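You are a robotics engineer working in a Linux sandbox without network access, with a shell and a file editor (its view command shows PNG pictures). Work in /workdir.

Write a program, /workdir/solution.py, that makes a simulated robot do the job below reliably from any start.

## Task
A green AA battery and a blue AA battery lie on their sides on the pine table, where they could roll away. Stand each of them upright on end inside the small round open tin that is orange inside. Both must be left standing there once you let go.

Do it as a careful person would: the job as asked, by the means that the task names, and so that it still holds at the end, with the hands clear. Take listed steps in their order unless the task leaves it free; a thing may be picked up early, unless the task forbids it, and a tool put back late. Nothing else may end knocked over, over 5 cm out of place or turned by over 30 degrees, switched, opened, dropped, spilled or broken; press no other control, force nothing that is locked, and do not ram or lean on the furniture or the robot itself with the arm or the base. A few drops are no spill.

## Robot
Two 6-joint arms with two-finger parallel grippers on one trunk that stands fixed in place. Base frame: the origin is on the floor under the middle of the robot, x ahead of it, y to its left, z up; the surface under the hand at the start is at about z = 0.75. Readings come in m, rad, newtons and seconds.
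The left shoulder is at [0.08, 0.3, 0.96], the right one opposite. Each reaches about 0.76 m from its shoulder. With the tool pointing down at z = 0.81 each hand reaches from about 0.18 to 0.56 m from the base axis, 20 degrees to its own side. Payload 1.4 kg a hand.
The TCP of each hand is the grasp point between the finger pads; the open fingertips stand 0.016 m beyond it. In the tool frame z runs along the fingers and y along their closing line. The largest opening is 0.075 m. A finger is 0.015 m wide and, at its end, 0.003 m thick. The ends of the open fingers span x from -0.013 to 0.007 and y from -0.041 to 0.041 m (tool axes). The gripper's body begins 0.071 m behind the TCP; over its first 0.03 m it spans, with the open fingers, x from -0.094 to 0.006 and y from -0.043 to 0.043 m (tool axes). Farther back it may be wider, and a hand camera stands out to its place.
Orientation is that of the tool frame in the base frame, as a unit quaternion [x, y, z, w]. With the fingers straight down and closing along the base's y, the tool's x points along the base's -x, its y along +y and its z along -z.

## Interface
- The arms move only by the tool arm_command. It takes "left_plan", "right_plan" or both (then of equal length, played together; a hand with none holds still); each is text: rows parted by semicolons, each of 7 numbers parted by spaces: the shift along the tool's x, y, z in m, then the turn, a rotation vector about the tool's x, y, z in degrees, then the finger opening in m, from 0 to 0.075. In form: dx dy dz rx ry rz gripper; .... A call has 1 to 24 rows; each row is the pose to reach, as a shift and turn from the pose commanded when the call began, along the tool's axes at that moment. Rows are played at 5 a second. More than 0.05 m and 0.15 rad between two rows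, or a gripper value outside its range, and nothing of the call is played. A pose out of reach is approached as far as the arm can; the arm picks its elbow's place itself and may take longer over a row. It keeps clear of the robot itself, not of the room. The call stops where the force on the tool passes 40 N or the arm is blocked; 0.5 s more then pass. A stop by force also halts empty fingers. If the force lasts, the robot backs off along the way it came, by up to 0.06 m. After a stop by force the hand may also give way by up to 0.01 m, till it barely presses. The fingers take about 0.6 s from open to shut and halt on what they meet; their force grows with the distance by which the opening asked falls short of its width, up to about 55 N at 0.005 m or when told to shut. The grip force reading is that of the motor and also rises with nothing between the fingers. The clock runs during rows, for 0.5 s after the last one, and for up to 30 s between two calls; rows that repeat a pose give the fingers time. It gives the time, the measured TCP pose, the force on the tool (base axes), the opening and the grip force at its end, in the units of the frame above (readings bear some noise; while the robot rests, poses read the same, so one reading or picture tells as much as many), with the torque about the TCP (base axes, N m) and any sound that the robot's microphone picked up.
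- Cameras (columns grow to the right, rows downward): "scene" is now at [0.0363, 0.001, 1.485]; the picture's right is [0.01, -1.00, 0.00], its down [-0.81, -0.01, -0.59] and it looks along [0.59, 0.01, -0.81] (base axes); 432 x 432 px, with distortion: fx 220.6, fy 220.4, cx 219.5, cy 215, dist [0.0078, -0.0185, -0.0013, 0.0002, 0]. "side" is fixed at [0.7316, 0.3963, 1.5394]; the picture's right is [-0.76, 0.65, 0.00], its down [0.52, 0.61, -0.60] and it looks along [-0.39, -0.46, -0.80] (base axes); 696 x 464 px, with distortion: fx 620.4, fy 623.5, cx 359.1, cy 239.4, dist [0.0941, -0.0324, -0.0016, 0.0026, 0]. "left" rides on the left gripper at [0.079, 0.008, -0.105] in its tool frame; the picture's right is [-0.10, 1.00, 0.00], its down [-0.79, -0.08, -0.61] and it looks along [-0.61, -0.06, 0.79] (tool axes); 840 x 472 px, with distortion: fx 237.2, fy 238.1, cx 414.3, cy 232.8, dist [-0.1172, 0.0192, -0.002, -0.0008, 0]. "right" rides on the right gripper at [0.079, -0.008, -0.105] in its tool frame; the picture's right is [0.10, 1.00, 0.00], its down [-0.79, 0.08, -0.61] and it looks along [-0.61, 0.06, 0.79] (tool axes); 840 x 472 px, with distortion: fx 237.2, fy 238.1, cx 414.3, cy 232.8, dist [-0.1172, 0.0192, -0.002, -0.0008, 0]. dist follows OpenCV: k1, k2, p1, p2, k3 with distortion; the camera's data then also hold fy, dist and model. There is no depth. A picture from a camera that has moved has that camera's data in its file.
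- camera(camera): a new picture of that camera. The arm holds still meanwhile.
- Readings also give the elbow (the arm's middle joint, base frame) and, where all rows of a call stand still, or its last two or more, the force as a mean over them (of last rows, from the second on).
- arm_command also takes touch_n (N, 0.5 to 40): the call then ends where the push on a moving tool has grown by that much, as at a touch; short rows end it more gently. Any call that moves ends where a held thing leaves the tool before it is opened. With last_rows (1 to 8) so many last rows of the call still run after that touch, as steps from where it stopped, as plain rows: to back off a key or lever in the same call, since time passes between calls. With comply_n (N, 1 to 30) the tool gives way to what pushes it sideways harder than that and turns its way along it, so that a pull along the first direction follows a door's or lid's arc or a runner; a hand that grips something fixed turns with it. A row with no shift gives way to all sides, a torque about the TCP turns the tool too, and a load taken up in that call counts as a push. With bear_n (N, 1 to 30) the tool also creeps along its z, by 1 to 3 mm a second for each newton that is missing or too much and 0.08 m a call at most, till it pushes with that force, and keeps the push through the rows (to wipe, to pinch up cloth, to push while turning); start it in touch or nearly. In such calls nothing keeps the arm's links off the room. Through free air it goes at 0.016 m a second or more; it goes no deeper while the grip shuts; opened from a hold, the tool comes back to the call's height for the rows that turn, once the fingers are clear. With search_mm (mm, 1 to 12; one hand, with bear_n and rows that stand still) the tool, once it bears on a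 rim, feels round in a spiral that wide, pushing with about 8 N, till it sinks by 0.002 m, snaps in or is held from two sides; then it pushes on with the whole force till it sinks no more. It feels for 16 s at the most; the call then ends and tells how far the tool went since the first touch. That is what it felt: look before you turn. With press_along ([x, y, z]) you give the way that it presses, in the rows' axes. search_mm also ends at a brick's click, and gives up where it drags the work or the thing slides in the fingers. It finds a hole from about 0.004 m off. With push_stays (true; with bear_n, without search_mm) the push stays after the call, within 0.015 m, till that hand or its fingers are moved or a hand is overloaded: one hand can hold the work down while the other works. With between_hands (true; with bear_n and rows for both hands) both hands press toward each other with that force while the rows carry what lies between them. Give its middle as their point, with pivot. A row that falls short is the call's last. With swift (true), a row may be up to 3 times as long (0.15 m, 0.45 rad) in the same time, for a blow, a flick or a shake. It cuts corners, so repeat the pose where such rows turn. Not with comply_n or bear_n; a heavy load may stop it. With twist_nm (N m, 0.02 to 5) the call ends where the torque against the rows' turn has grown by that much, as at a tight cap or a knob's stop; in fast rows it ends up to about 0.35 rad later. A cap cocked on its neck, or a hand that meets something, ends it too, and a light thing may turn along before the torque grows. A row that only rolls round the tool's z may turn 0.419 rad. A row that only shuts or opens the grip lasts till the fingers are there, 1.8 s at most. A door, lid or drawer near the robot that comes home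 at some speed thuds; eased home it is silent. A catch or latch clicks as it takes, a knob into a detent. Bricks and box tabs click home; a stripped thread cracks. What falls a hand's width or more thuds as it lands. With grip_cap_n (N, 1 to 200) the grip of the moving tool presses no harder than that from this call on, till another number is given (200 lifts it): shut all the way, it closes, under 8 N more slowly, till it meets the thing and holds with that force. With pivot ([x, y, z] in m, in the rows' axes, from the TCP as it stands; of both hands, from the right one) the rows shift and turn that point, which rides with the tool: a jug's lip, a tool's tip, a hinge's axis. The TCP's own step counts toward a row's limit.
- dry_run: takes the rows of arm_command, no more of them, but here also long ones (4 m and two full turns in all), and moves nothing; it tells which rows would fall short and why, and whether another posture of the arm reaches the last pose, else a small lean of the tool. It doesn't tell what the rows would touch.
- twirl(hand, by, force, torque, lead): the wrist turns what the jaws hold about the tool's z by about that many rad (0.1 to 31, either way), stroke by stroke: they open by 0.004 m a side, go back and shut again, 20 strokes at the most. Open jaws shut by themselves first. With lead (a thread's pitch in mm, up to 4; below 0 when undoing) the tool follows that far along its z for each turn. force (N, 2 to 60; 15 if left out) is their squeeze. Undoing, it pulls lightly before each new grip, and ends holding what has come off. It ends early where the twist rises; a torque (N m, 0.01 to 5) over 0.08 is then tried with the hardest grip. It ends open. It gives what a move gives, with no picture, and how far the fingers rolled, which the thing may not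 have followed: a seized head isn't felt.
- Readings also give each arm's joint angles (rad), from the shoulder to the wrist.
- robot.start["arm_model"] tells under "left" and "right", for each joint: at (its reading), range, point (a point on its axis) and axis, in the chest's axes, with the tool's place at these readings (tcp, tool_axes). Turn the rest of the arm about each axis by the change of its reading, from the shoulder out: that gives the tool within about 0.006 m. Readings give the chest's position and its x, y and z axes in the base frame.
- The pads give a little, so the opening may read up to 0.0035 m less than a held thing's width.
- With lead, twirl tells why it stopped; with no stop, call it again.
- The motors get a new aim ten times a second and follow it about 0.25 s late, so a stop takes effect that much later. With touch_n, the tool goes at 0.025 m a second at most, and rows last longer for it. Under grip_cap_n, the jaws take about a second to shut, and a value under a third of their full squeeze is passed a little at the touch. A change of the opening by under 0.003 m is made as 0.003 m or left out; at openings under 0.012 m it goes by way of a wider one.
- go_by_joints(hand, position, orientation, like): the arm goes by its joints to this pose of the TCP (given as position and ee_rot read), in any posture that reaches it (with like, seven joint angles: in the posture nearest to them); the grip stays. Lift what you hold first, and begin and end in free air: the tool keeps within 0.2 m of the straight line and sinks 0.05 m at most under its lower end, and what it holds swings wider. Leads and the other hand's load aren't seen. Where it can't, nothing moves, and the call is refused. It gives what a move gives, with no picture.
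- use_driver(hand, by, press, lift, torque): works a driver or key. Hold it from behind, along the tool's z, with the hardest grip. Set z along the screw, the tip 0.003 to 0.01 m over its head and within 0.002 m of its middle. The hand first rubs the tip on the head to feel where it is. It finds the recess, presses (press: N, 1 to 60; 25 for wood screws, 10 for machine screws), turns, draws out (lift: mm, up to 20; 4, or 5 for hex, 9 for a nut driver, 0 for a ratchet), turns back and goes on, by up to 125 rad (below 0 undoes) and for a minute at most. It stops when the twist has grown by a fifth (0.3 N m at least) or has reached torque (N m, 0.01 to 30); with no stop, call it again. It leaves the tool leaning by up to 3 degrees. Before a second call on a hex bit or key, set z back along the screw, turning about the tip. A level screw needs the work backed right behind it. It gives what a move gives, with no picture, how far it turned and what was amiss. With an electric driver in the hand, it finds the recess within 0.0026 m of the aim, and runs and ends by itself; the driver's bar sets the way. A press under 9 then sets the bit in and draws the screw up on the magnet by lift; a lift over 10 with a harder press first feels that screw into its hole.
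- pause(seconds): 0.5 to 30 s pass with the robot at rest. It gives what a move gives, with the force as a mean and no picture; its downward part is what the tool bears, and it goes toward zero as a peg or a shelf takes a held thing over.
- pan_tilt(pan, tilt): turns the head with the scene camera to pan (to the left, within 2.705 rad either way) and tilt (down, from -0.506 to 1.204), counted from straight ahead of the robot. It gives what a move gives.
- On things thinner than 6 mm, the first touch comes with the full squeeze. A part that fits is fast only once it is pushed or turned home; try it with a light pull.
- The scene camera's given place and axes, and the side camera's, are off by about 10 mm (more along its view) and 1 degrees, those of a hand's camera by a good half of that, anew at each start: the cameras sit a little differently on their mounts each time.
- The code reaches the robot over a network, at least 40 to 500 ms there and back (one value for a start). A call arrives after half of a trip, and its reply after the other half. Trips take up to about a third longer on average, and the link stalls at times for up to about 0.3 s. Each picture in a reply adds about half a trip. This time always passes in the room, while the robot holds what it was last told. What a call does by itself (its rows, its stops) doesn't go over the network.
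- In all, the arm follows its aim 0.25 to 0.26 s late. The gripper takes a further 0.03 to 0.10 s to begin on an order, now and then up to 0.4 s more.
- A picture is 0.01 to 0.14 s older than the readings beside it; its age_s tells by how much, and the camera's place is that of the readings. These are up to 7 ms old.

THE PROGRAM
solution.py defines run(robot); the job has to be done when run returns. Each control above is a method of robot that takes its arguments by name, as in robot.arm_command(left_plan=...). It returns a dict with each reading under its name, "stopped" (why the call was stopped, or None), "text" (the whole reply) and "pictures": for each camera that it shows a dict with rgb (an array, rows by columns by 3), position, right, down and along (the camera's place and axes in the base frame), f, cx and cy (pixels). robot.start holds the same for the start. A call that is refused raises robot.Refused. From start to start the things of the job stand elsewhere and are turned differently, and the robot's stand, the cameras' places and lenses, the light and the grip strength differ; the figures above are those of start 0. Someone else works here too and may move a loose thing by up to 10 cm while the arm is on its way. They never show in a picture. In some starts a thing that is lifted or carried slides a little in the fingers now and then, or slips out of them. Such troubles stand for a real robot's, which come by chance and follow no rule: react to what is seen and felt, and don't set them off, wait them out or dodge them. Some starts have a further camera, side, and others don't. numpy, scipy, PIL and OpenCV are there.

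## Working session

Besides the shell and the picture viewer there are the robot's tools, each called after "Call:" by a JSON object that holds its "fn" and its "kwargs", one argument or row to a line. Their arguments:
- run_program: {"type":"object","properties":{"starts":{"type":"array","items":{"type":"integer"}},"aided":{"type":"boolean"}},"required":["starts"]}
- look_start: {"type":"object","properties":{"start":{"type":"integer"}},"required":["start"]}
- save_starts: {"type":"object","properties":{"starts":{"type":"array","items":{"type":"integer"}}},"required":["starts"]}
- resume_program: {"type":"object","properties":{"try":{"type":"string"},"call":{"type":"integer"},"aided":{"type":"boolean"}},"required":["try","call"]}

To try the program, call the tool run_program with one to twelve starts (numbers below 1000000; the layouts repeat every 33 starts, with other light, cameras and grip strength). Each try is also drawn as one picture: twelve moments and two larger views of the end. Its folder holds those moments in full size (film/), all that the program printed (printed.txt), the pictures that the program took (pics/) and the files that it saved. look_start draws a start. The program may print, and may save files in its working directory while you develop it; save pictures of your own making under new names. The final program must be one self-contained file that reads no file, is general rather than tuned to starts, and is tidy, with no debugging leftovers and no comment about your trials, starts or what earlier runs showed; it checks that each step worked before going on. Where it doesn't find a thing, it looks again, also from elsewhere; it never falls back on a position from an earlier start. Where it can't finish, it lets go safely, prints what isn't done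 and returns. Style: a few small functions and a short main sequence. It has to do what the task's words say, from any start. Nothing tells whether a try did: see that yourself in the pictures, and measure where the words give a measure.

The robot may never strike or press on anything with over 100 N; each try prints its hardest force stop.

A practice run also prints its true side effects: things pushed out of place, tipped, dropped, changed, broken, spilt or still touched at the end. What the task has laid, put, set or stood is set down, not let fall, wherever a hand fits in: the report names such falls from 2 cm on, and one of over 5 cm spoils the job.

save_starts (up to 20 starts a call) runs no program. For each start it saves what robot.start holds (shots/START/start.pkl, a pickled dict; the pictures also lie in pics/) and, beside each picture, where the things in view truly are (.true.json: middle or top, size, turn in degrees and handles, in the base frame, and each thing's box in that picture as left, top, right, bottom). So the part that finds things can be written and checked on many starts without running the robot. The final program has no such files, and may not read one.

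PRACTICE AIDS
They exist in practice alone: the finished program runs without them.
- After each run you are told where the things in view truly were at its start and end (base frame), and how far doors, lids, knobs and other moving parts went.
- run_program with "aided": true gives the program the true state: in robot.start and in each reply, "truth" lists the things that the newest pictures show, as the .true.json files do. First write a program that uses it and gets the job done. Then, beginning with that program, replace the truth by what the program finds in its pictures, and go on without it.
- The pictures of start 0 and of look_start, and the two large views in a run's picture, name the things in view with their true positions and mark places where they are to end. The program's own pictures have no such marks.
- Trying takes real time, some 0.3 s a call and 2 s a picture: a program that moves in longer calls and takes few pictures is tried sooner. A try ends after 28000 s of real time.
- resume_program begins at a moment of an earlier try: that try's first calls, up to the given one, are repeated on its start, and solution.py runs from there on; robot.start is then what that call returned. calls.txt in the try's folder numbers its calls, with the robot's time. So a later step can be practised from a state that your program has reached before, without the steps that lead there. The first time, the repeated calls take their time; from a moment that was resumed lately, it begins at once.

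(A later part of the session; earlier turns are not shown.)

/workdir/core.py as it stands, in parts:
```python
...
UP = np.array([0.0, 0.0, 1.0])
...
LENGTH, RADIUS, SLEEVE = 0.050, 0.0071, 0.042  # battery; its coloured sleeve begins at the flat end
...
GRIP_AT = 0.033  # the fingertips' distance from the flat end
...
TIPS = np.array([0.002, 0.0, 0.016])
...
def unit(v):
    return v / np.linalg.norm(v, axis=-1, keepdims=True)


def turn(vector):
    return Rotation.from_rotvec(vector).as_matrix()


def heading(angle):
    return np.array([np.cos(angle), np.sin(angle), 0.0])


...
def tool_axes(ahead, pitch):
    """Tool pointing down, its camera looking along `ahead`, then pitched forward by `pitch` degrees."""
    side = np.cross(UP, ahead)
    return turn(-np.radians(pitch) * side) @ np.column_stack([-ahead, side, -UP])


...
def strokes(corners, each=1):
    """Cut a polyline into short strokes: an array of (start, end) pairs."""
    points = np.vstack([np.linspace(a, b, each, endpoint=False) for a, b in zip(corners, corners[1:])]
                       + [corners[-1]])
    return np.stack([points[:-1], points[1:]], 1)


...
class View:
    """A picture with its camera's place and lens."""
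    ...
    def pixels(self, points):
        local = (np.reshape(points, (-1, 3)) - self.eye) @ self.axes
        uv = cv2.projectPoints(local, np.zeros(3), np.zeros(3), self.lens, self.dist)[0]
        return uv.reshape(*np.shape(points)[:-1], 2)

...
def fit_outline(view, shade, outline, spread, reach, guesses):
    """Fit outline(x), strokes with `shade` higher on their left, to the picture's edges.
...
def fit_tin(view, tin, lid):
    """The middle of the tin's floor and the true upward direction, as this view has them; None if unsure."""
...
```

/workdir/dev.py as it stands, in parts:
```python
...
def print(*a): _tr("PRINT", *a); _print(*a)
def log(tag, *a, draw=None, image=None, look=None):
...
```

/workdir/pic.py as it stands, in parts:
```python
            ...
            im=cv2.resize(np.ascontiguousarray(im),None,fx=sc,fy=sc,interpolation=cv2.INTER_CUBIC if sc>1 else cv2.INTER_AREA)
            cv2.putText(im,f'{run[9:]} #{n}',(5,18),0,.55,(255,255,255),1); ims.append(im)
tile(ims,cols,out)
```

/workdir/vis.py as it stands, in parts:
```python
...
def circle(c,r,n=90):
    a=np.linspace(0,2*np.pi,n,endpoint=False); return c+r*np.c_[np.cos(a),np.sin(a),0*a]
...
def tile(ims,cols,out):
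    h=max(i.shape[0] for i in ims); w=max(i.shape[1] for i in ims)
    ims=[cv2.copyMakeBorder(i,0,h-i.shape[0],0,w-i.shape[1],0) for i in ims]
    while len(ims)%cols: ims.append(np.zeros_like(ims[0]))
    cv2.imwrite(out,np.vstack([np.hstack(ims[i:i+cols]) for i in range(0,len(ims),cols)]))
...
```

View /workdir/v/a.png

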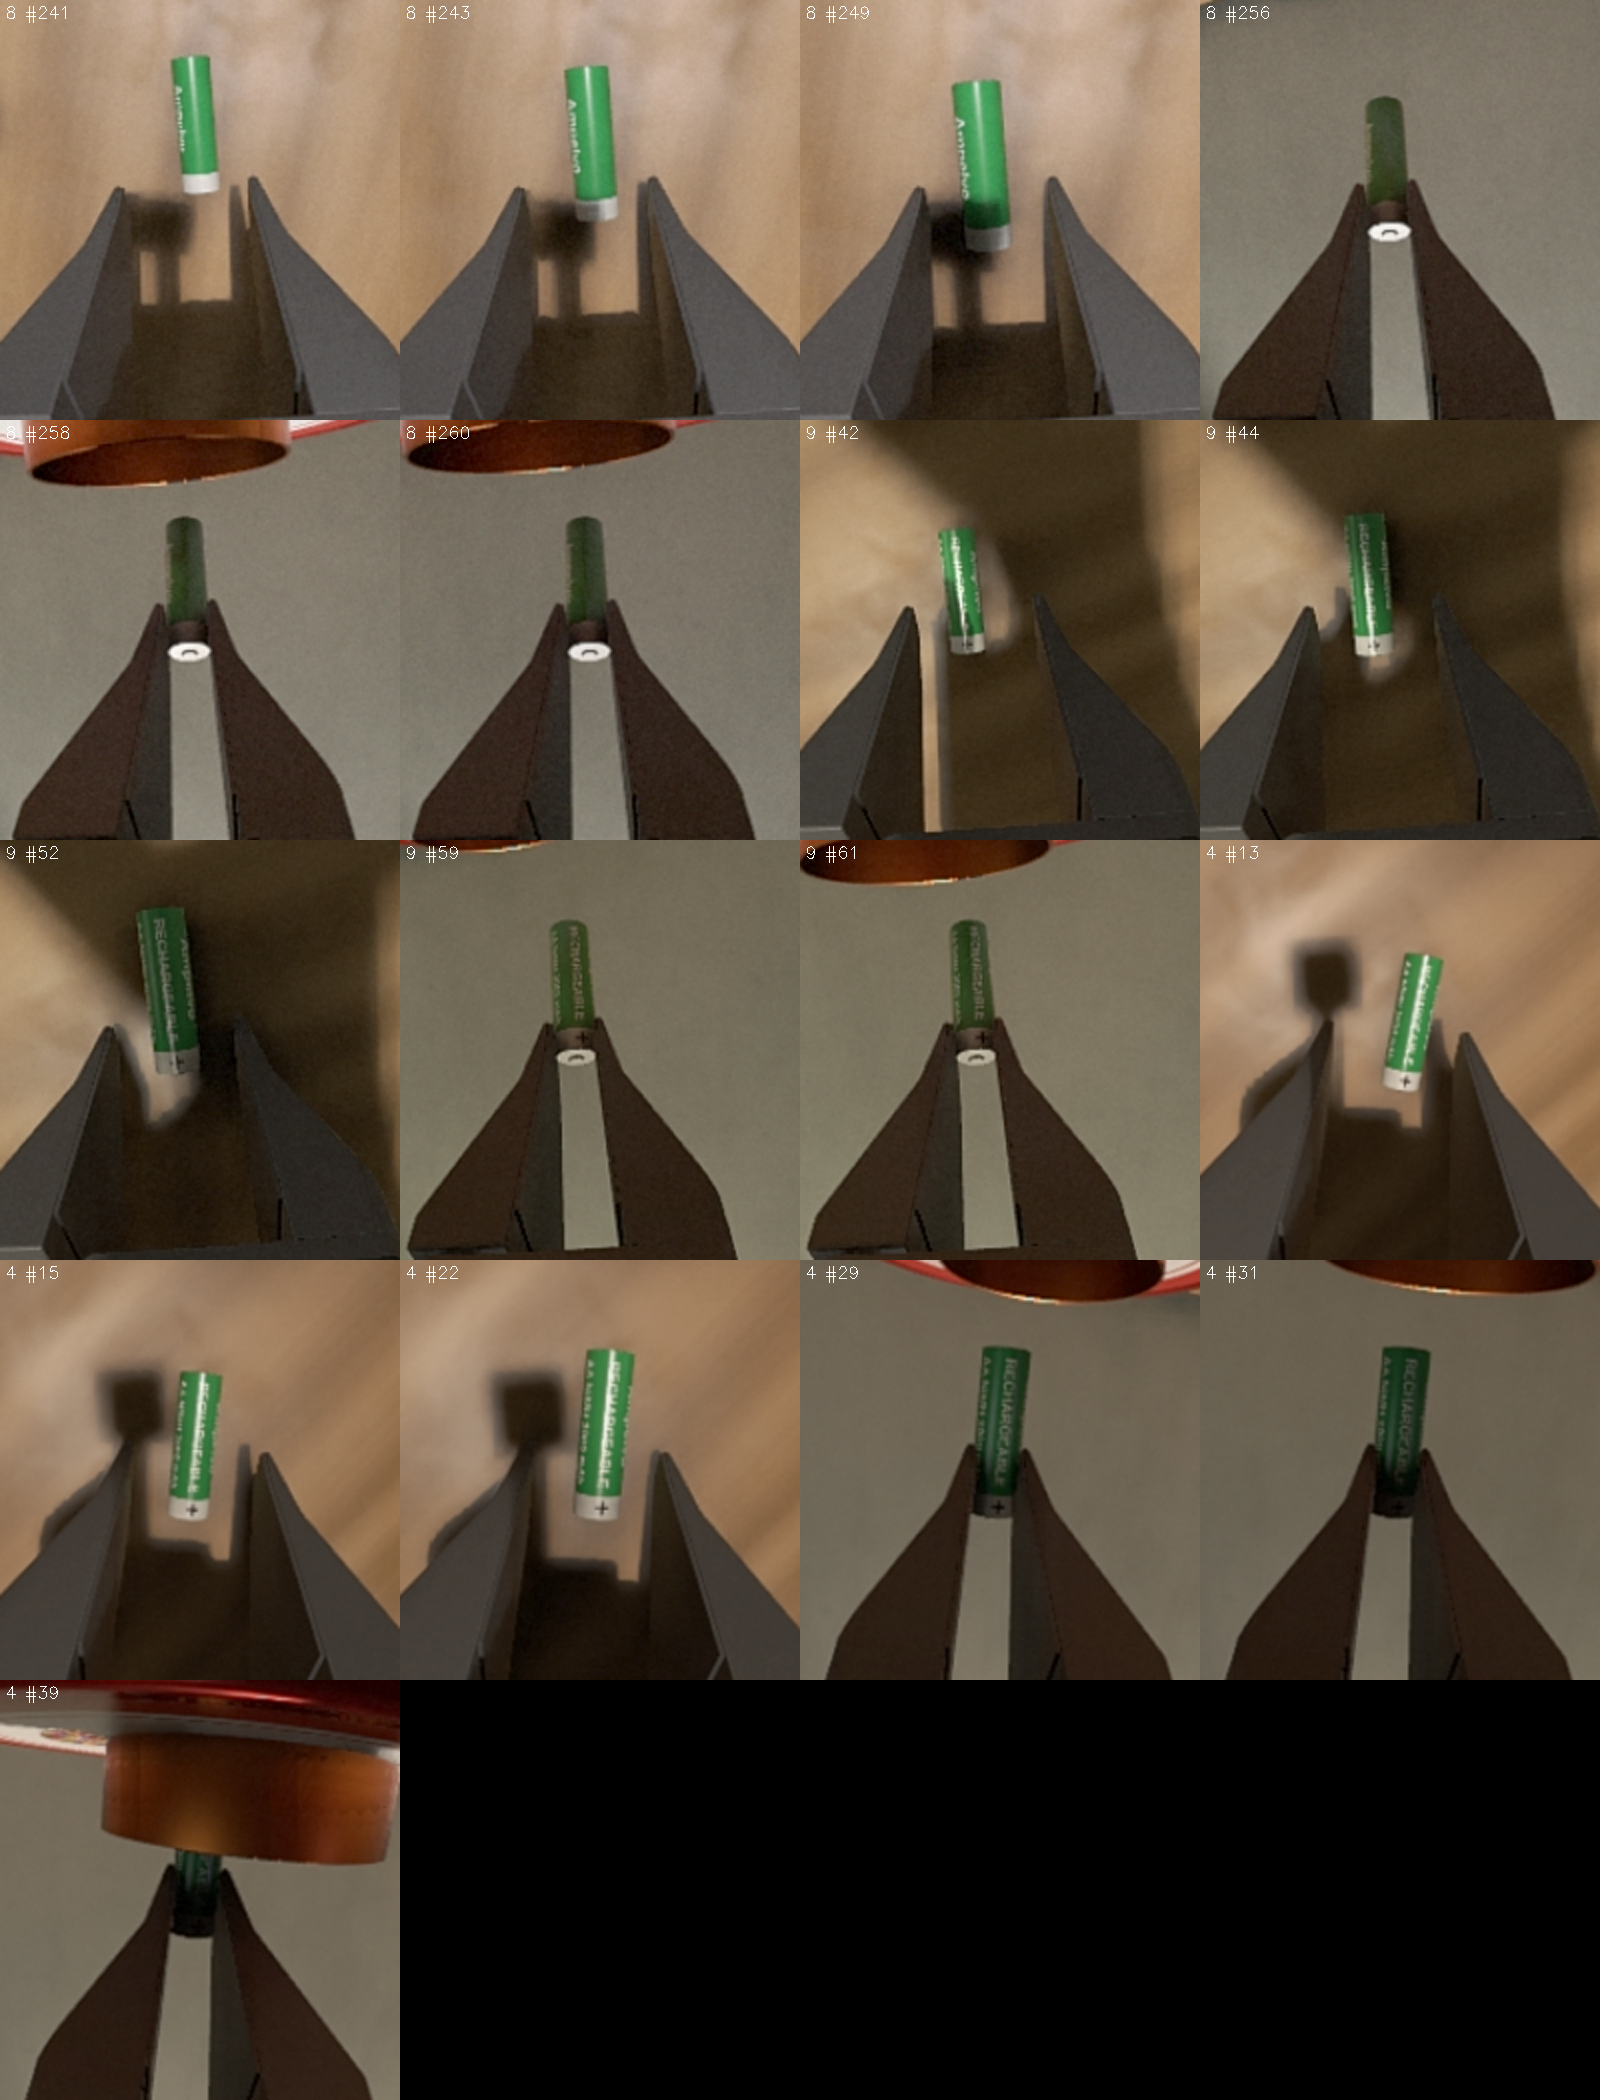

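```bash
cd /workdir && cat > held_data.py <<'E'
import pickle,glob,re,numpy as np
def held(globs):
    for d in sorted(sum([glob.glob(f'runs/{g}/log.pkl') for g in globs],[])):
        tr=open(d[:-7]+'trace.txt').read().split('\n'); G={}; col=None; g=None
        for i,l in enumerate(tr):
            m=re.match(r'battery (\w+)',l)
            if m: col=m[1]
            m=re.match(r'plan \w+ \((-?\d+), (-?\d+)',l)
            if m: g=(int(m[1]),int(m[2]))
            m=re.match(r'  #(\d+) pic',l)
            if m: G[int(m[1])]=(g,col,tr[i+1].startswith('held'))
        for n,cam,p,T,st in pickle.load(open(d,'rb')):
            N={t['name']:t for t in T}
            if 'round pick tin' in N: tin=np.r_[N['round pick tin']['centre'][:2],.829]; yaw=N['round pick tin']['yaw']
            if cam!='scene' and G[n][2]: yield d[5:-8],n,cam,p,T,st[cam],G[n][0],G[n][1],tin,yaw
E
cat > /tmp/m.py <<'E'
import sys; sys.path.insert(0,'/workdir')
from held_data import *; from vis import tile; import cv2
ims=[];seen=set()
for run,n,cam,p,T,st,g,col,tin,yaw in held(['011_*','012_*']):
    if (run,col) in seen: continue
    seen.add((run,col)); im=p['rgb'][150:275,385:450].astype(float); im=(255*np.clip(im/np.percentile(im,97),0,1)**.7).astype(np.uint8)[...,::-1]
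    im=cv2.resize(np.ascontiguousarray(im),None,fx=3,fy=3,interpolation=cv2.INTER_CUBIC); cv2.putText(im,f'{run[9:]} #{n}',(5,18),0,.55,(0,0,255),1); ims.append(im)
tile(ims,8,'v/a.png')
E
python /tmp/m.py
```

```text
(no output)
```

View /workdir/v/a.png

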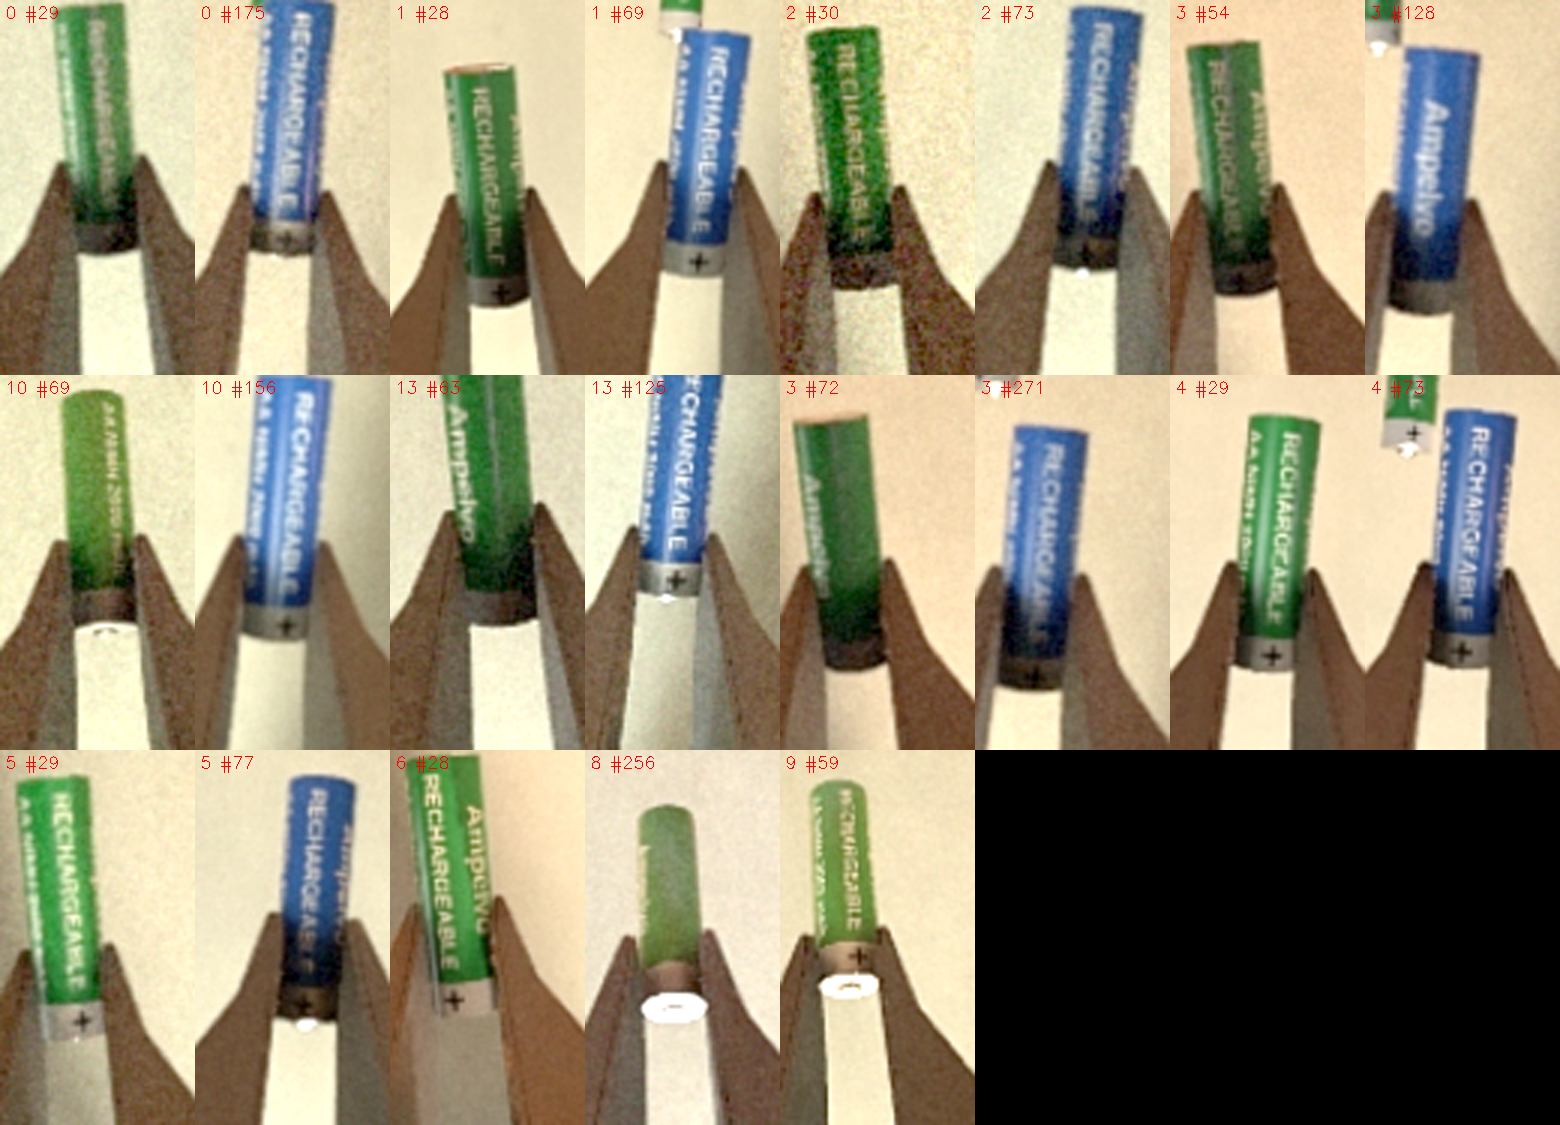

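```bash
cd /workdir && cat > t_held.py <<'E'
exec(open('core.py').read())
import sys
from held_data import held
from vis import tile
np.set_printoptions(precision=1,suppress=True,linewidth=200)
def log(*a,**k): pass
MODE=sys.argv[1]
def sleeve_outline(eye, foot, axis, radius=RADIUS):
    side = unit(np.cross(axis, eye - foot)); front=np.cross(side,axis)
    angles = np.linspace(-1.5, 1.5, 13)[:, None]
    end = foot + radius * (np.cos(angles) * front + np.sin(angles) * side)
    top = end[::-1] + SLEEVE * axis
    return np.vstack([strokes(end), strokes([end[-1], top[0]], 20), strokes(top), strokes([top[-1], end[0]], 20)])
def fit_held(v,pos,ax,axis,col):
    r,g,b=np.moveaxis(np.log(v.rgb+10),-1,0)
    shade={'t':r-(g if col=='green' else b),'r':r,'m':r-.5*(g if col=='green' else b),'u':(r+b)/2-g if col=='green' else (r+g)/2-b}[MODE]
    n=np.cross([0,1,0],axis); mid=TIPS+RADIUS*n
    def pose(x):
        a=turn([0,x[3],0])@turn(x[4]*n)@axis
        return mid+x[1]*np.array([0,1,0])+x[2]*n+(x[0]-GRIP_AT)*a,a
    def outline(x):
        f,a=pose(x); return sleeve_outline(v.eye,pos+ax@f,ax@a,RADIUS+x[5])
    x,good=fit_outline(v,shade,outline,np.array([.01,.002,.002,.5,.03,.0003]),12,[np.array([0,0,0,p,0,0]) for p in (-.6,-.3,0,.3,.6)])
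    return x,good,pose(x),outline(x)
ims=[];rows={}
for run,n,cam,p,T,st,g,col,tin,yaw in held(sys.argv[2:]):
    pos,ax,w,m=st; v=View({'pictures':{cam:p}},cam); v.eye=v.eye+ax@m
    axis=tool_axes(np.array([1.,0,0]),90-g[0]).T@UP
    x,good,(foot,a),S=fit_held(v,pos,ax,axis,col)
    f=fit_tin(v,tin,tin+.02*heading(np.radians(yaw)))
    B=[np.array(t['centre']) for t in T if 'batt' in t['name'] and t['centre'][2]>.87]
    e=np.full(3,np.nan)
    if f is not None and B:
        Rm=turn(np.cross(f[1],UP)); est=Rm@(pos+ax@(foot+.025*a)-f[0]); tru=B[0]-tin-[0,0,.004]
        ah=unit(Rm@ax[:,2]*[1,1,0]); e=(tru-est)*1e3; e=np.array([e@ah,e@np.cross(UP,ah),e[2]])
    k=(run,col,round(w,3)//1)
    if k not in rows:
        im=cv2.resize((255*np.clip(v.rgb[130:275,385:450]/np.percentile(v.rgb[130:275,385:450],97),0,1)**.7).astype(np.uint8)[...,::-1].copy(),None,fx=3,fy=3,interpolation=cv2.INTER_CUBIC)
        for q,gd in zip(v.pixels(S).mean(1),good): cv2.circle(im,tuple(((q-[385,130]+.5)*3).astype(int).tolist()),1,(0,255,255) if gd else (255,0,255),-1)
        cv2.putText(im,f'{run[9:]} {np.degrees(x[3]):.0f}',(5,18),0,.55,(0,0,255),1); ims.append(im)
    rows.setdefault(k,[]).append(np.r_[x[:3]*1e3,np.degrees(x[3:5]),x[5]*1e3,good.mean(),e])
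for k,r in rows.items():
    r=np.array(r); print(k[0],k[1][0],'pitch',r[:,3],'x',r[0,[0,1,2,4,5,6]],'err',r[0,7:])
tile(ims,8,'v/a.png')
E
for m in t r; do echo $m; python t_held.py $m '011_*' '012_*'; done
```

```text
t
011_start0 g pitch [-17.1  -8.3] x [ 8.7  6.2 -0.4  0.1  0.   0.4] err [ -6.7  -6.3 -10. ]
011_start0 b pitch [-12.4 -16. ] x [ 3.7  4.1 -0.6  1.4  0.   0.4] err [ -6.   -5.9 -10.5]
011_start1 g pitch [-7.  13.5 13.1] x [ 9.   3.8 -0.2 -0.2  0.1  0.4] err [-7.8 -4.4 -5. ]
011_start1 b pitch [17.  22.3  4.5 17.8] x [ 2.7 -3.4  0.6 -0.6  0.1  0.5] err [-5.   5.7 -0.5]
011_start2 g pitch [-11.5  -1.3 -20.6] x [ 8.6  5.1 -1.5 -1.   0.1  0.5] err [ -5.5  -5.2 -10.3]
011_start2 b pitch [-16.4   1.1  10. ] x [ 2.1 -4.3  1.1  1.6 -0.2  0.5] err [-12.1   3.2  -1. ]
011_start3 g pitch [17.  14.2 13.5] x [ 2.4 -8.1  0.4  2.1 -0.2  0.4] err [-9.2  5.3 -0.8]
011_start3 b pitch [-14.6] x [11.2 -7.1  0.1  3.  -0.   0.4] err [ -4.4  10.2 -10.9]
012_start10 g pitch [  5.6  -7.2  -2.6 -10.8  -6.6] x [ 6.   9.2  0.4  1.6 -0.5  0.3] err [-0.5 -8.9 -5.8]
012_start10 b pitch [-15.3 -15.1 -15.3] x [1.6 5.7 0.1 6.2 0.  0.3] err [-10.4  -6.   -3.4]
012_start13 g pitch [-8.1 79.6] x [ 9.   6.4 -1.5  0.9 -0.1  0.3] err [ -8.5  -6.4 -10.3]
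012_start13 b pitch [  1.7 -25.6] x [ 2.7  5.9 -0.3  2.1  0.1  0.4] err [-6.4 -6.7 -8.9]
012_start3 g pitch [-15.3  71.8  77.5] x [11.6  5.  -2.  -0.4  0.1  0.3] err [ -8.   -6.9 -11.4]
012_start3 b pitch [ 17.2 -26.9 -18.9] x [ 1.4 -4.6  0.6  0.1  0.   0.5] err [-3.1  8.1 -0.8]
012_start4 g pitch [-21.    3.3] x [ 1.4  7.6  0.2  1.1 -0.1  0.5] err [-7.4 -7.3 -0.2]
012_start4 b pitch [-2.6  9.9] x [ 8.6 -4.6  0.4  0.2  0.   0.4] err [-8.2  3.2 -8.9]
012_start5 g pitch [-16.5 -15.8 -18. ] x [-0.2  4.4  1.  -1.1 -0.4  0.5] err [-12.4  -4.6  -1.3]
012_start5 b pitch [-3.4 -1.1 -9.6] x [ 7.  -6.2 -4.1 -0.9 -0.2  0.4] err [ 2.9  5.  -5.7]
012_start6 g pitch [18.2 11.4 17.2] x [ 3.  -7.7  0.5  1.2  0.   0.4] err [-10.3   9.8  -1.3]
012_start8 g pitch [-10.6  -8.4  -5.1] x [ 2.3  2.3 -0.1 -0.1  0.1  0.2] err [ 6.5 -1.7 -0.5]
012_start9 g pitch [-45.3 -16.8] x [ 5.7  4.9  0.6  0.5 -0.7  0.3] err [  4.4  -6.4 -10. ]
r
011_start0 g pitch [-37.6 -55. ] x [-2.9  6.2  0.3 -1.  -0.3  0.5] err [-13.8  -5.9  -0.4]
011_start0 b pitch [-16.6   5.3] x [-5.7 -4.2  0.7  1.  -0.2  0.6] err [-10.2   2.6  -1.8]
011_start1 g pitch [-13.4 -32.3 -53.6] x [-5.1  3.7  0.1 -0.2 -0.   0.3] err [-11.3  -4.    8.7]
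011_start1 b pitch [  1.2 -34.5 -46.1  13.8] x [-10.8   5.9  -1.3  -1.4  -0.    0.4] err [-3.8 -3.1 13.2]
011_start2 g pitch [-34.7   2.5 -33.1] x [-3.6  4.8  0.2 -2.6 -0.1  0.5] err [-13.8  -4.7  -0.1]
011_start2 b pitch [-21.8 -23.3  26.8] x [-7.7 -4.   0.6  1.4 -0.4  0.4] err [-15.5   3.3   8. ]
011_start3 g pitch [-60.3 -29.2  15.2] x [-2.4 10.1  0.1  0.8 -0.   0.2] err [-19.7 -12.7  -1.7]
011_start3 b pitch [-10.5] x [-4.1 -6.6  1.1 -2.8 -0.   0.4] err [-7.8  9.2  4.3]
012_start10 g pitch [-46.  -62.1 -78.9 -35.7 -25.8] x [ 1.6  8.7  0.5  0.3 -1.2  0.5] err [-5.3 -8.4 -3. ]
012_start10 b pitch [-38.9  -4.3 -39.7] x [-5.1  5.6 -0.5  6.7  0.3  0.3] err [-16.6  -6.8   0.3]
012_start13 g pitch [-31.8 -53.2] x [-4.2  6.7  0.1 -0.8 -0.2  0.4] err [-16.8  -6.2   1. ]
012_start13 b pitch [-15.3 -14. ] x [-5.5  6.  -0.   2.9  0.1  0.5] err [-10.3  -6.9  -1.1]
012_start3 g pitch [-26.9   1.9  -0.3] x [-3.3  4.6  0.5 -1.3 -0.2  0.4] err [-16.9  -6.4   1.8]
012_start3 b pitch [  7.2 -21.6 -18.2] x [-9.9 -4.6 -2.2 -0.2  0.   0.4] err [ 0.5  7.1 10.4]
012_start4 g pitch [-48.  -45.8] x [-0.6  7.7 -0.1  2.3 -0.1  0.5] err [-11.2  -7.7  -0.2]
012_start4 b pitch [-12.8  -2.3] x [-5.4 -4.2  0.   2.3 -0.7  0.4] err [-9.3  2.5  4.9]
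012_start5 g pitch [-14.9 -32.2 -32. ] x [-0.4 -3.3  1.7 -0.8 -1.8  0.8] err [-12.9   3.   -1. ]
012_start5 b pitch [-35.5   9.4  -1.3] x [-2.5 -5.7  0.7  2.3 -0.3  0.5] err [-8.1  4.1  1.6]
012_start6 g pitch [-32.8  -7.4 -32.9] x [ 1.1 -7.8 -0.1 -2.2 -0.   0.5] err [-15.1  10.3  -0.4]
012_start8 g pitch [-13.8 -20.2 -16.5] x [-9.8 -4.9  0.  -0.7 -0.1  0.1] err [ 3.6  5.4 11.5]
012_start9 g pitch [-55.3   3.7] x [-5.2  4.3  0.6 -0.1 -1.4  0.3] err [-4.6 -5.7 -3.7]
```

```bash
cd /workdir && sed -i 's/np.linspace(-1.5, 1.5, 13)/np.linspace(1.5, -1.5, 13)/' t_held.py && for m in r u t; do echo $m; python t_held.py $m '011_*' '012_*'; done
```

```text
r
011_start0 g pitch [-4.9 -3.1] x [ -0.8   1.3 -10.4   0.8  -1.7   0.9] err [ 2.6 -1.  -1.1]
011_start0 b pitch [-2.2 -2.3] x [ 1.9  0.6 -5.  -0.4 -0.9  0.9] err [-1. -2. -9.]
011_start1 g pitch [-4.7 -6.3 -3.5] x [ 5.4 -0.1 -8.8  0.1 -1.8  1. ] err [ 0.4 -0.3 -1.6]
011_start1 b pitch [ 0.7 -0.8  0.  -0.1] x [ 3.1  0.5 -9.   1.  -1.3  1. ] err [ 3.1  1.6 -0.9]
011_start2 g pitch [-1.5 -1.2  0.2] x [-0.6  0.2 -9.3  0.4 -1.1  0.8] err [ 2.1 -1.  -0.9]
011_start2 b pitch [-1.2 -1.5 -2.3] x [  2.    0.1 -10.9  -0.5  -0.9   0.9] err [ 1.6 -0.5 -0.8]
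011_start3 g pitch [2.7 2.6 2.2] x [ 2.7 -1.2 -9.2  0.7 -0.5  0.7] err [-1.  -1.6 -0.6]
011_start3 b pitch [-0.4] x [ 1.6 -1.2 -7.5  0.9 -0.7  1. ] err [ 2.4  3.2 -2.2]
012_start10 g pitch [-10.2 -13.4 -13.8  -0.8   0.4] x [  2.9   1.2 -16.1   1.1  -1.1   0.9] err [15.  -0.9 -3.5]
012_start10 b pitch [1.9 1.7 1.7] x [ 0.6  1.5 -9.7  0.2 -1.7  1. ] err [ 1.3 -1.5 -1.5]
012_start13 g pitch [-3.   1.8] x [  0.5   1.3 -13.4   0.1  -1.7   0.8] err [ 2.7 -0.8 -1.9]
012_start13 b pitch [2.1 2. ] x [-5.7  0.9 -9.5  0.5 -1.3  0.9] err [ 3.  -0.8 -0.9]
012_start3 g pitch [ 2.7 -9.2 -2.9] x [  2.2   1.2 -11.1   0.1  -1.8   0.8] err [ 0.1 -3.2 -1.9]
012_start3 b pitch [-4.1 -5.7 -3.9] x [ 2.  -0.1 -7.3  1.6 -1.2  0.9] err [ 2.3  3.3 -1.8]
012_start4 g pitch [ 1.4 -0. ] x [ 0.6  0.4 -6.7 -0.7 -0.7  0.8] err [ 2.   0.3 -0.2]
012_start4 b pitch [-1.1 -2.3] x [-0.4  0.4 -8.5 -0.1 -0.9  0.9] err [ 1.6 -1.4 -0.8]
012_start5 g pitch [1.3 1.3 0.4] x [ -1.4   0.2 -10.    1.   -1.5   1. ] err [ 1.2 -0.8 -0.7]
012_start5 b pitch [-5.7 -5.9 -5.4] x [ 1.3  0.3 -0.3 -1.6 -0.8  0.8] err [-1.7 -1.4 -0.3]
012_start6 g pitch [7.5 0.8 1. ] x [  3.2   2.  -10.4  -0.3  -0.8   0.8] err [-0.4  0.1 -1.2]
012_start8 g pitch [-23.8 -24.3 -24.6] x [ 4.3 -0.2 -0.1  1.3 -1.2  0.9] err [ 6.1  0.8 -2.6]
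012_start9 g pitch [-12.8 -13.9] x [ 0.   0.1 -0.9  0.6 -1.7  0.8] err [ 6.  -1.9 -3.7]
u
011_start0 g pitch [-1.9  0.4] x [-0.8  1.1 -7.9  1.2 -1.8  0.8] err [ 0.6 -0.9 -1.1]
011_start0 b pitch [-1.6 -0.6] x [-5.7  0.2 -8.9 -0.6 -1.3  0.9] err [ 3.1 -1.1 -1.5]
011_start1 g pitch [-5.3 -1.6 -9.2] x [ 5.8 -0.5 -7.   0.7 -2.   0.8] err [-1.4 -0.1 -1.9]
011_start1 b pitch [-0.5 -0.4 -0.  -0.6] x [ 3.1  0.5 -8.1  0.9 -1.2  1. ] err [ 2.   1.7 -1. ]
011_start2 g pitch [ 3.  12.7  0.1] x [-2.1 -0.6  5.9  0.2 -0.8  0.7] err [-12.3   0.1   0.6]
011_start2 b pitch [ 0.  -0.  -7.1] x [ 1.9 -0.  -9.1 -0.6 -1.3  0.9] err [-0.  -0.3 -0.6]
011_start3 g pitch [-0.3  0.4 -0.4] x [ 2.8 -1.5 -5.8  2.3 -1.7  0.7] err [-4.7 -1.4 -0.8]
011_start3 b pitch [1.4] x [ 1.6 -1.1 -6.3  0.2 -0.8  1. ] err [ 1.5  3.2 -2.2]
012_start10 g pitch [-18.8 -18.4 -18.5   2.6   6. ] x [ 0.6  0.8  0.5  0.3 -0.4  0.9] err [-2.9 -0.5 -0.6]
012_start10 b pitch [-0.7  0.5  0.8] x [ 0.7  1.3 -9.6  0.6 -1.6  0.8] err [ 0.9 -1.4 -1.6]
012_start13 g pitch [20.5 -1.5] x [-3.9  1.2  6.9 -0.1 -1.4  0.9] err [-13.1  -0.7   1.6]
012_start13 b pitch [2.  1.7] x [-5.7  0.9 -8.4  0.4 -1.3  0.9] err [ 1.9 -0.8 -0.9]
012_start3 g pitch [0.3 0.4 1.6] x [ 2.7  0.9 -9.2  0.3 -1.8  0.8] err [-2.  -2.9 -2.5]
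012_start3 b pitch [-2.9 -0.9  1.5] x [ 2.1  0.  -6.7  0.8 -1.3  1. ] err [ 1.8  3.3 -1.9]
012_start4 g pitch [  1.4 -25.6] x [ 0.6  0.7 -6.4  0.3 -1.4  1. ] err [ 1.7 -0.1 -0.2]
012_start4 b pitch [-0.8 -0.8] x [-0.4  0.2 -7.6 -0.1 -1.1  1. ] err [ 0.7 -1.3 -0.7]
012_start5 g pitch [1.5 2.  0.8] x [-1.4  0.1 -9.3  1.  -1.7  1. ] err [ 0.5 -0.7 -0.7]
012_start5 b pitch [-6.2 -4.6 -4.6] x [ 1.3 -0.1 -0.1 -1.6 -1.5  0.8] err [-2.  -1.  -0.3]
012_start6 g pitch [ 1.4 -2.5 -3.2] x [  3.6   0.9 -11.5  -2.9  -2.2   0.8] err [ 0.2  1.4 -1.6]
012_start8 g pitch [-40.2 -40.4 -41. ] x [-0.3 -0.3  0.5 -0.  -1.2  0.9] err [1.6 0.9 0.5]
012_start9 g pitch [-33.  -33.5] x [-5.  -0.1  0.6 -0.7 -1.5  0.9] err [-0.7 -1.4 -0.2]
t
011_start0 g pitch [-9.   0.4] x [-0.5  1.  -9.   1.1 -1.7  0.9] err [ 0.6 -0.8 -1.4]
011_start0 b pitch [-1.4 -2.6] x [-5.7  0.3 -8.4 -0.8 -1.3  0.9] err [ 2.6 -1.1 -1.5]
011_start1 g pitch [-10.2 -12.5 -12. ] x [ 6.3 -1.4 -4.7  2.6 -1.3  0.8] err [-3.8  0.7 -2.5]
011_start1 b pitch [-0.3 -1.2  0.1 -0.6] x [ 3.2  0.5 -7.8  0.9 -1.3  1. ] err [ 1.8  1.6 -1. ]
011_start2 g pitch [ 2.7 -1.2 -0.8] x [-0.7  0.3 -7.9 -0.1 -1.4  0.9] err [ 1.4 -1.  -0.9]
011_start2 b pitch [  0.7  -1.7 -10.3] x [ 1.9 -0.1 -9.1 -0.6 -1.4  0.8] err [ 0.  -0.3 -0.7]
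011_start3 g pitch [-0.5 -0.1  1.9] x [ 3.2 -1.6 -8.  -0.9 -1.5  0.8] err [-2.5 -1.  -1.1]
011_start3 b pitch [2.] x [ 1.6 -1.1 -6.1  0.3 -0.9  1. ] err [ 1.3  3.2 -2.2]
012_start10 g pitch [-19.5 -20.  -20.2   1.8   4.2] x [ 0.5  0.7  0.5  0.6 -0.5  0.9] err [-3.1 -0.4 -0.5]
012_start10 b pitch [-0.6  0.5  0.9] x [ 0.7  1.4 -9.4  0.7 -1.6  1. ] err [ 0.7 -1.4 -1.6]
012_start13 g pitch [-6.2 -1. ] x [  0.8   0.2 -11.3   1.9  -1.2   0.7] err [ 0.2  0.1 -2.3]
012_start13 b pitch [2.6 1.8] x [-5.7  0.9 -8.   0.2 -1.4  1. ] err [ 1.7 -0.8 -0.9]
012_start3 g pitch [-1.8 -1.  -0.8] x [ 3.1  0.4 -7.6  0.7 -1.5  0.7] err [-3.8 -2.4 -2.9]
012_start3 b pitch [-2.5 -1.   1.1] x [ 2.1  0.  -6.1  0.7 -1.3  1. ] err [ 1.2  3.3 -1.9]
012_start4 g pitch [-0.1 -2.7] x [ 0.8  0.7 -5.7  0.4 -1.4  1. ] err [ 0.8 -0.2 -0.2]
012_start4 b pitch [-1.2 -2.8] x [-0.3  0.3 -7.6 -0.  -1.1  1. ] err [ 0.7 -1.4 -0.8]
012_start5 g pitch [1.  1.6 0.3] x [-1.3  0.  -8.8  1.  -1.7  1. ] err [-0.  -0.6 -0.7]
012_start5 b pitch [-6.4 -5.9 -6. ] x [ 1.3 -0.2 -0.3 -1.9 -1.6  0.9] err [-1.8 -0.9 -0.3]
012_start6 g pitch [-1.9  1.   0.1] x [  3.7  -0.1 -10.1  -1.2  -1.6   0.8] err [-1.5  2.3 -1.7]
012_start8 g pitch [-40.7   3.6 -41.9] x [-0.6 -0.4  0.5 -0.1 -1.4  0.9] err [1.4 1.  0.7]
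012_start9 g pitch [-33.  -33.9] x [-5.1 -0.2  0.7 -1.1 -1.5  0.9] err [-0.8 -1.3 -0.2]
```

View /workdir/v/a.png

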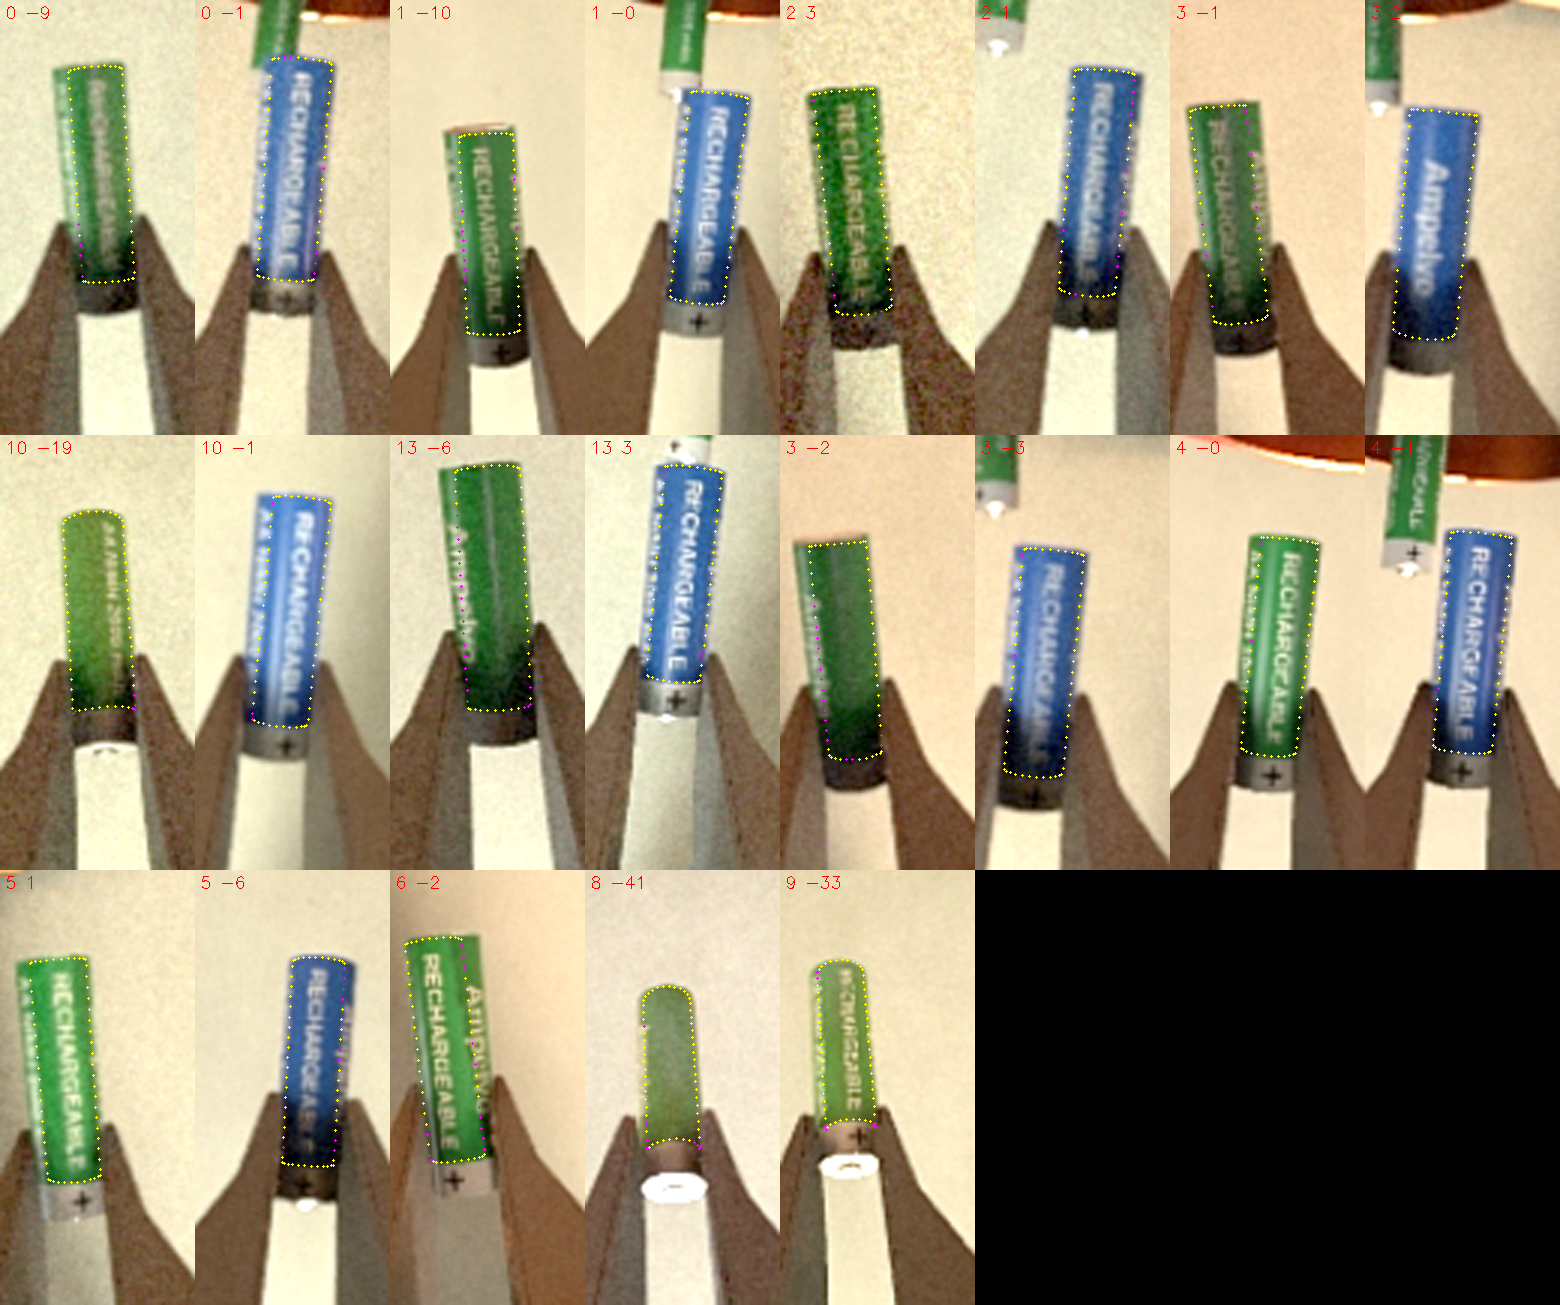

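```bash
cd /workdir && cat > holds.py <<'E'
import re,sys,glob
for f in sorted(sum([glob.glob(f'runs/{g}/trace.txt') for g in sys.argv[1:]],[])):
    cur=[];plan='';extra=''
    for l in open(f):
        if l.startswith('plan'): plan=re.match(r'plan \w+ \(.*?\)',l)[0][5:]
        m=re.match(r'  #(\d+) (\w) t([\d.]+) \[ ?(\S+) +(\S+) +(\S+) *\].* w([\d.]+) ?(.*)',l)
        if m:
            w=float(m[7])
            if w<.018: cur.append((int(m[1]),float(m[3]),float(m[6]),w,m[8]))
            elif cur:
                print(f[5:-10],plan,'#%d'%cur[0][0],' '.join(f'{c[1]-cur[0][1]:.1f}s/z{c[2]*1e3:.0f}/{c[3]*1e4:.0f}' for c in cur[:7]),*[c[4][:30] for c in cur if c[4]][:1]); cur=[]
E
python holds.py '011_*' '012_*'
```

```text
011_start0 left (20, 0, 1) #23 0.0s/z767/129 1.5s/z806/129 3.0s/z1007/129 4.4s/z966/129 5.8s/z992/129 6.9s/z938/129 9.2s/z910/129
011_start0 right (15, 0, -1) #61 0.0s/z770/129 1.4s/z803/129 2.8s/z804/129 4.1s/z797/129 5.2s/z776/129 6.2s/z774/129 7.3s/z768/129
011_start0 right (20, 0, 1) #91 0.0s/z767/132 1.5s/z805/129 2.8s/z960/129 3.7s/z959/0 4.8s/z982/0 6.5s/z999/0 8.1s/z990/0 stopped (right hand): the held
011_start0 right (15, 0, -1) #114 0.0s/z782/0 1.1s/z786/0 2.5s/z993/0 4.1s/z1009/0 5.7s/z990/0  right hand out of reach, appr
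011_start0 right (15, 0, -1) #139 0.0s/z769/132 1.5s/z808/132 2.9s/z805/137 4.3s/z796/132 5.3s/z778/132 6.4s/z774/132 7.5s/z770/132
011_start0 right (25, 0, 1) #169 0.0s/z767/129 1.4s/z806/129 2.7s/z963/129 4.1s/z912/129 5.5s/z952/129 6.6s/z942/129 8.7s/z919/129
011_start1 left (20, 0, 1) #22 0.0s/z771/131 1.1s/z810/131 2.1s/z952/131 3.3s/z928/131 4.6s/z956/131 5.4s/z936/131 7.0s/z889/131
011_start1 right (25, 0, 1) #63 0.0s/z772/131 1.1s/z808/131 2.2s/z961/131 3.4s/z930/131 4.5s/z953/131 5.3s/z939/131 6.7s/z907/131
011_start2 left (25, 0, 1) #24 0.0s/z765/130 1.1s/z806/130 2.1s/z960/130 3.1s/z908/130 4.2s/z963/130 5.0s/z939/130 6.3s/z903/130
011_start2 right (25, 0, 1) #67 0.0s/z768/130 1.1s/z807/130 2.2s/z959/130 3.3s/z910/130 4.3s/z957/130 5.1s/z937/130 6.5s/z904/130
011_start3 left (15, 0, 1) #24 0.0s/z772/129 1.3s/z808/129 2.8s/z802/129 3.9s/z794/129 4.8s/z778/129 5.8s/z774/129 6.8s/z771/129
011_start3 left (25, 0, 1) #48 0.0s/z774/129 1.3s/z812/129 2.6s/z997/129 3.9s/z958/129 5.1s/z995/129 6.1s/z937/129 8.2s/z887/129
011_start3 right (0, 0, -1) #90 0.0s/z767/129 1.4s/z817/129 3.0s/z808/129 4.2s/z797/129 5.2s/z778/129 6.1s/z774/129 7.0s/z770/129
012_start10 left (15, 0, -1) #34 0.0s/z768/128 1.2s/z805/128 2.1s/z815/130 2.9s/z796/130 3.7s/z777/130 4.4s/z776/130 5.2s/z771/130
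012_start10 left (25, -8, 1) #63 0.0s/z770/130 1.2s/z807/130 2.1s/z964/128 3.4s/z933/130 4.6s/z955/130 5.4s/z948/130 7.0s/z916/130
012_start10 left (25, -8, 1) #112 0.0s/z773/130 1.2s/z807/130 2.1s/z963/130 3.4s/z935/130 4.7s/z955/130 5.5s/z948/130 7.0s/z919/130
012_start10 right (25, 0, 1) #150 0.0s/z775/130 1.2s/z814/130 2.4s/z991/130 3.4s/z956/130 4.5s/z994/130 5.3s/z948/130 7.1s/z896/130
012_start11 left (25, 0, 1) #48 0.0s/z782/0 1.6s/z826/0 2.7s/z968/0 3.8s/z996/0 5.0s/z986/0
012_start13 left (15, 0, 1) #30 0.0s/z769/129 1.2s/z808/129 2.3s/z804/129 3.1s/z796/129 3.9s/z777/129 4.7s/z774/129 5.6s/z770/129
012_start13 left (20, 0, 1) #57 0.0s/z768/132 1.2s/z806/132 2.5s/z1005/132 3.6s/z974/132 4.8s/z996/132 5.7s/z946/132 7.5s/z903/132
012_start13 right (25, 0, 1) #119 0.0s/z767/129 1.2s/z807/129 2.3s/z1002/129 3.5s/z954/129 4.6s/z993/129 5.5s/z948/129 7.2s/z921/129
012_start14 left (-15, 0, 1) #25 0.0s/z778/122 1.2s/z812/122 2.4s/z805/122 3.2s/z798/122 4.1s/z777/122 4.9s/z776/119 5.7s/z776/119
012_start3 left (0, 0, 1) #41 0.0s/z767/129 1.3s/z804/129 2.8s/z807/129 4.0s/z796/129 4.9s/z778/129 5.8s/z775/129 6.8s/z772/129
012_start3 left (20, 0, 1) #66 0.0s/z773/129 1.3s/z812/129 2.7s/z1004/129 3.9s/z967/129 5.2s/z995/129 6.2s/z948/129 8.5s/z890/129
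012_start3 right (-15, 0, 1) #227 0.0s/z768/129 1.5s/z814/129 2.8s/z802/129 3.8s/z797/129 4.7s/z780/129 5.6s/z776/129 6.6s/z772/129
012_start3 right (25, 0, 1) #265 0.0s/z770/129 1.3s/z808/129 2.4s/z963/129 3.8s/z931/129 5.2s/z955/129 6.3s/z949/129 8.4s/z914/129
012_start4 right (25, 0, 1) #23 0.0s/z771/130 1.2s/z810/130 2.1s/z1007/130 3.4s/z983/130 4.5s/z996/128 5.4s/z946/128 6.8s/z937/128
012_start4 right (25, 0, 1) #67 0.0s/z765/130 1.2s/z808/130 2.2s/z998/130 3.3s/z953/130 4.3s/z997/130 5.2s/z946/130 6.5s/z939/130
012_start5 left (25, 0, 1) #23 0.0s/z769/130 1.2s/z808/130 2.3s/z961/130 3.5s/z923/130 4.6s/z966/130 5.5s/z949/130 7.2s/z931/130
012_start5 right (25, 0, 1) #71 0.0s/z769/130 1.3s/z810/130 2.4s/z959/130 3.6s/z924/130 4.7s/z957/130 5.6s/z947/130 7.6s/z898/130
012_start6 left (25, 0, 1) #22 0.0s/z770/132 1.4s/z808/132 2.6s/z1009/132 3.8s/z958/129 5.1s/z986/129 6.2s/z952/129 8.5s/z899/129
012_start8 left (-15, 10, -1) #141 0.0s/z783/0 2.1s/z827/0 3.3s/z922/0 4.8s/z978/0 6.3s/z989/0
012_start8 left (-15, 0, -1) #223 0.0s/z768/128 1.5s/z816/128 2.9s/z809/128 4.3s/z805/128 5.5s/z798/128 6.7s/z776/128 7.8s/z775/128
012_start8 left (25, 0, 1) #250 0.0s/z773/130 1.5s/z808/130 2.8s/z1007/130 4.4s/z984/130 5.9s/z996/130 7.1s/z947/130 9.4s/z908/130
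012_start9 left (15, 0, 1) #26 0.0s/z765/129 1.2s/z804/129 2.1s/z810/129 3.1s/z794/129 3.9s/z778/129 4.7s/z774/129 5.5s/z771/129
012_start9 left (25, 0, 1) #53 0.0s/z765/129 1.1s/z805/129 2.3s/z995/126 3.4s/z965/126 4.5s/z997/126 5.4s/z946/126 7.0s/z918/126
```

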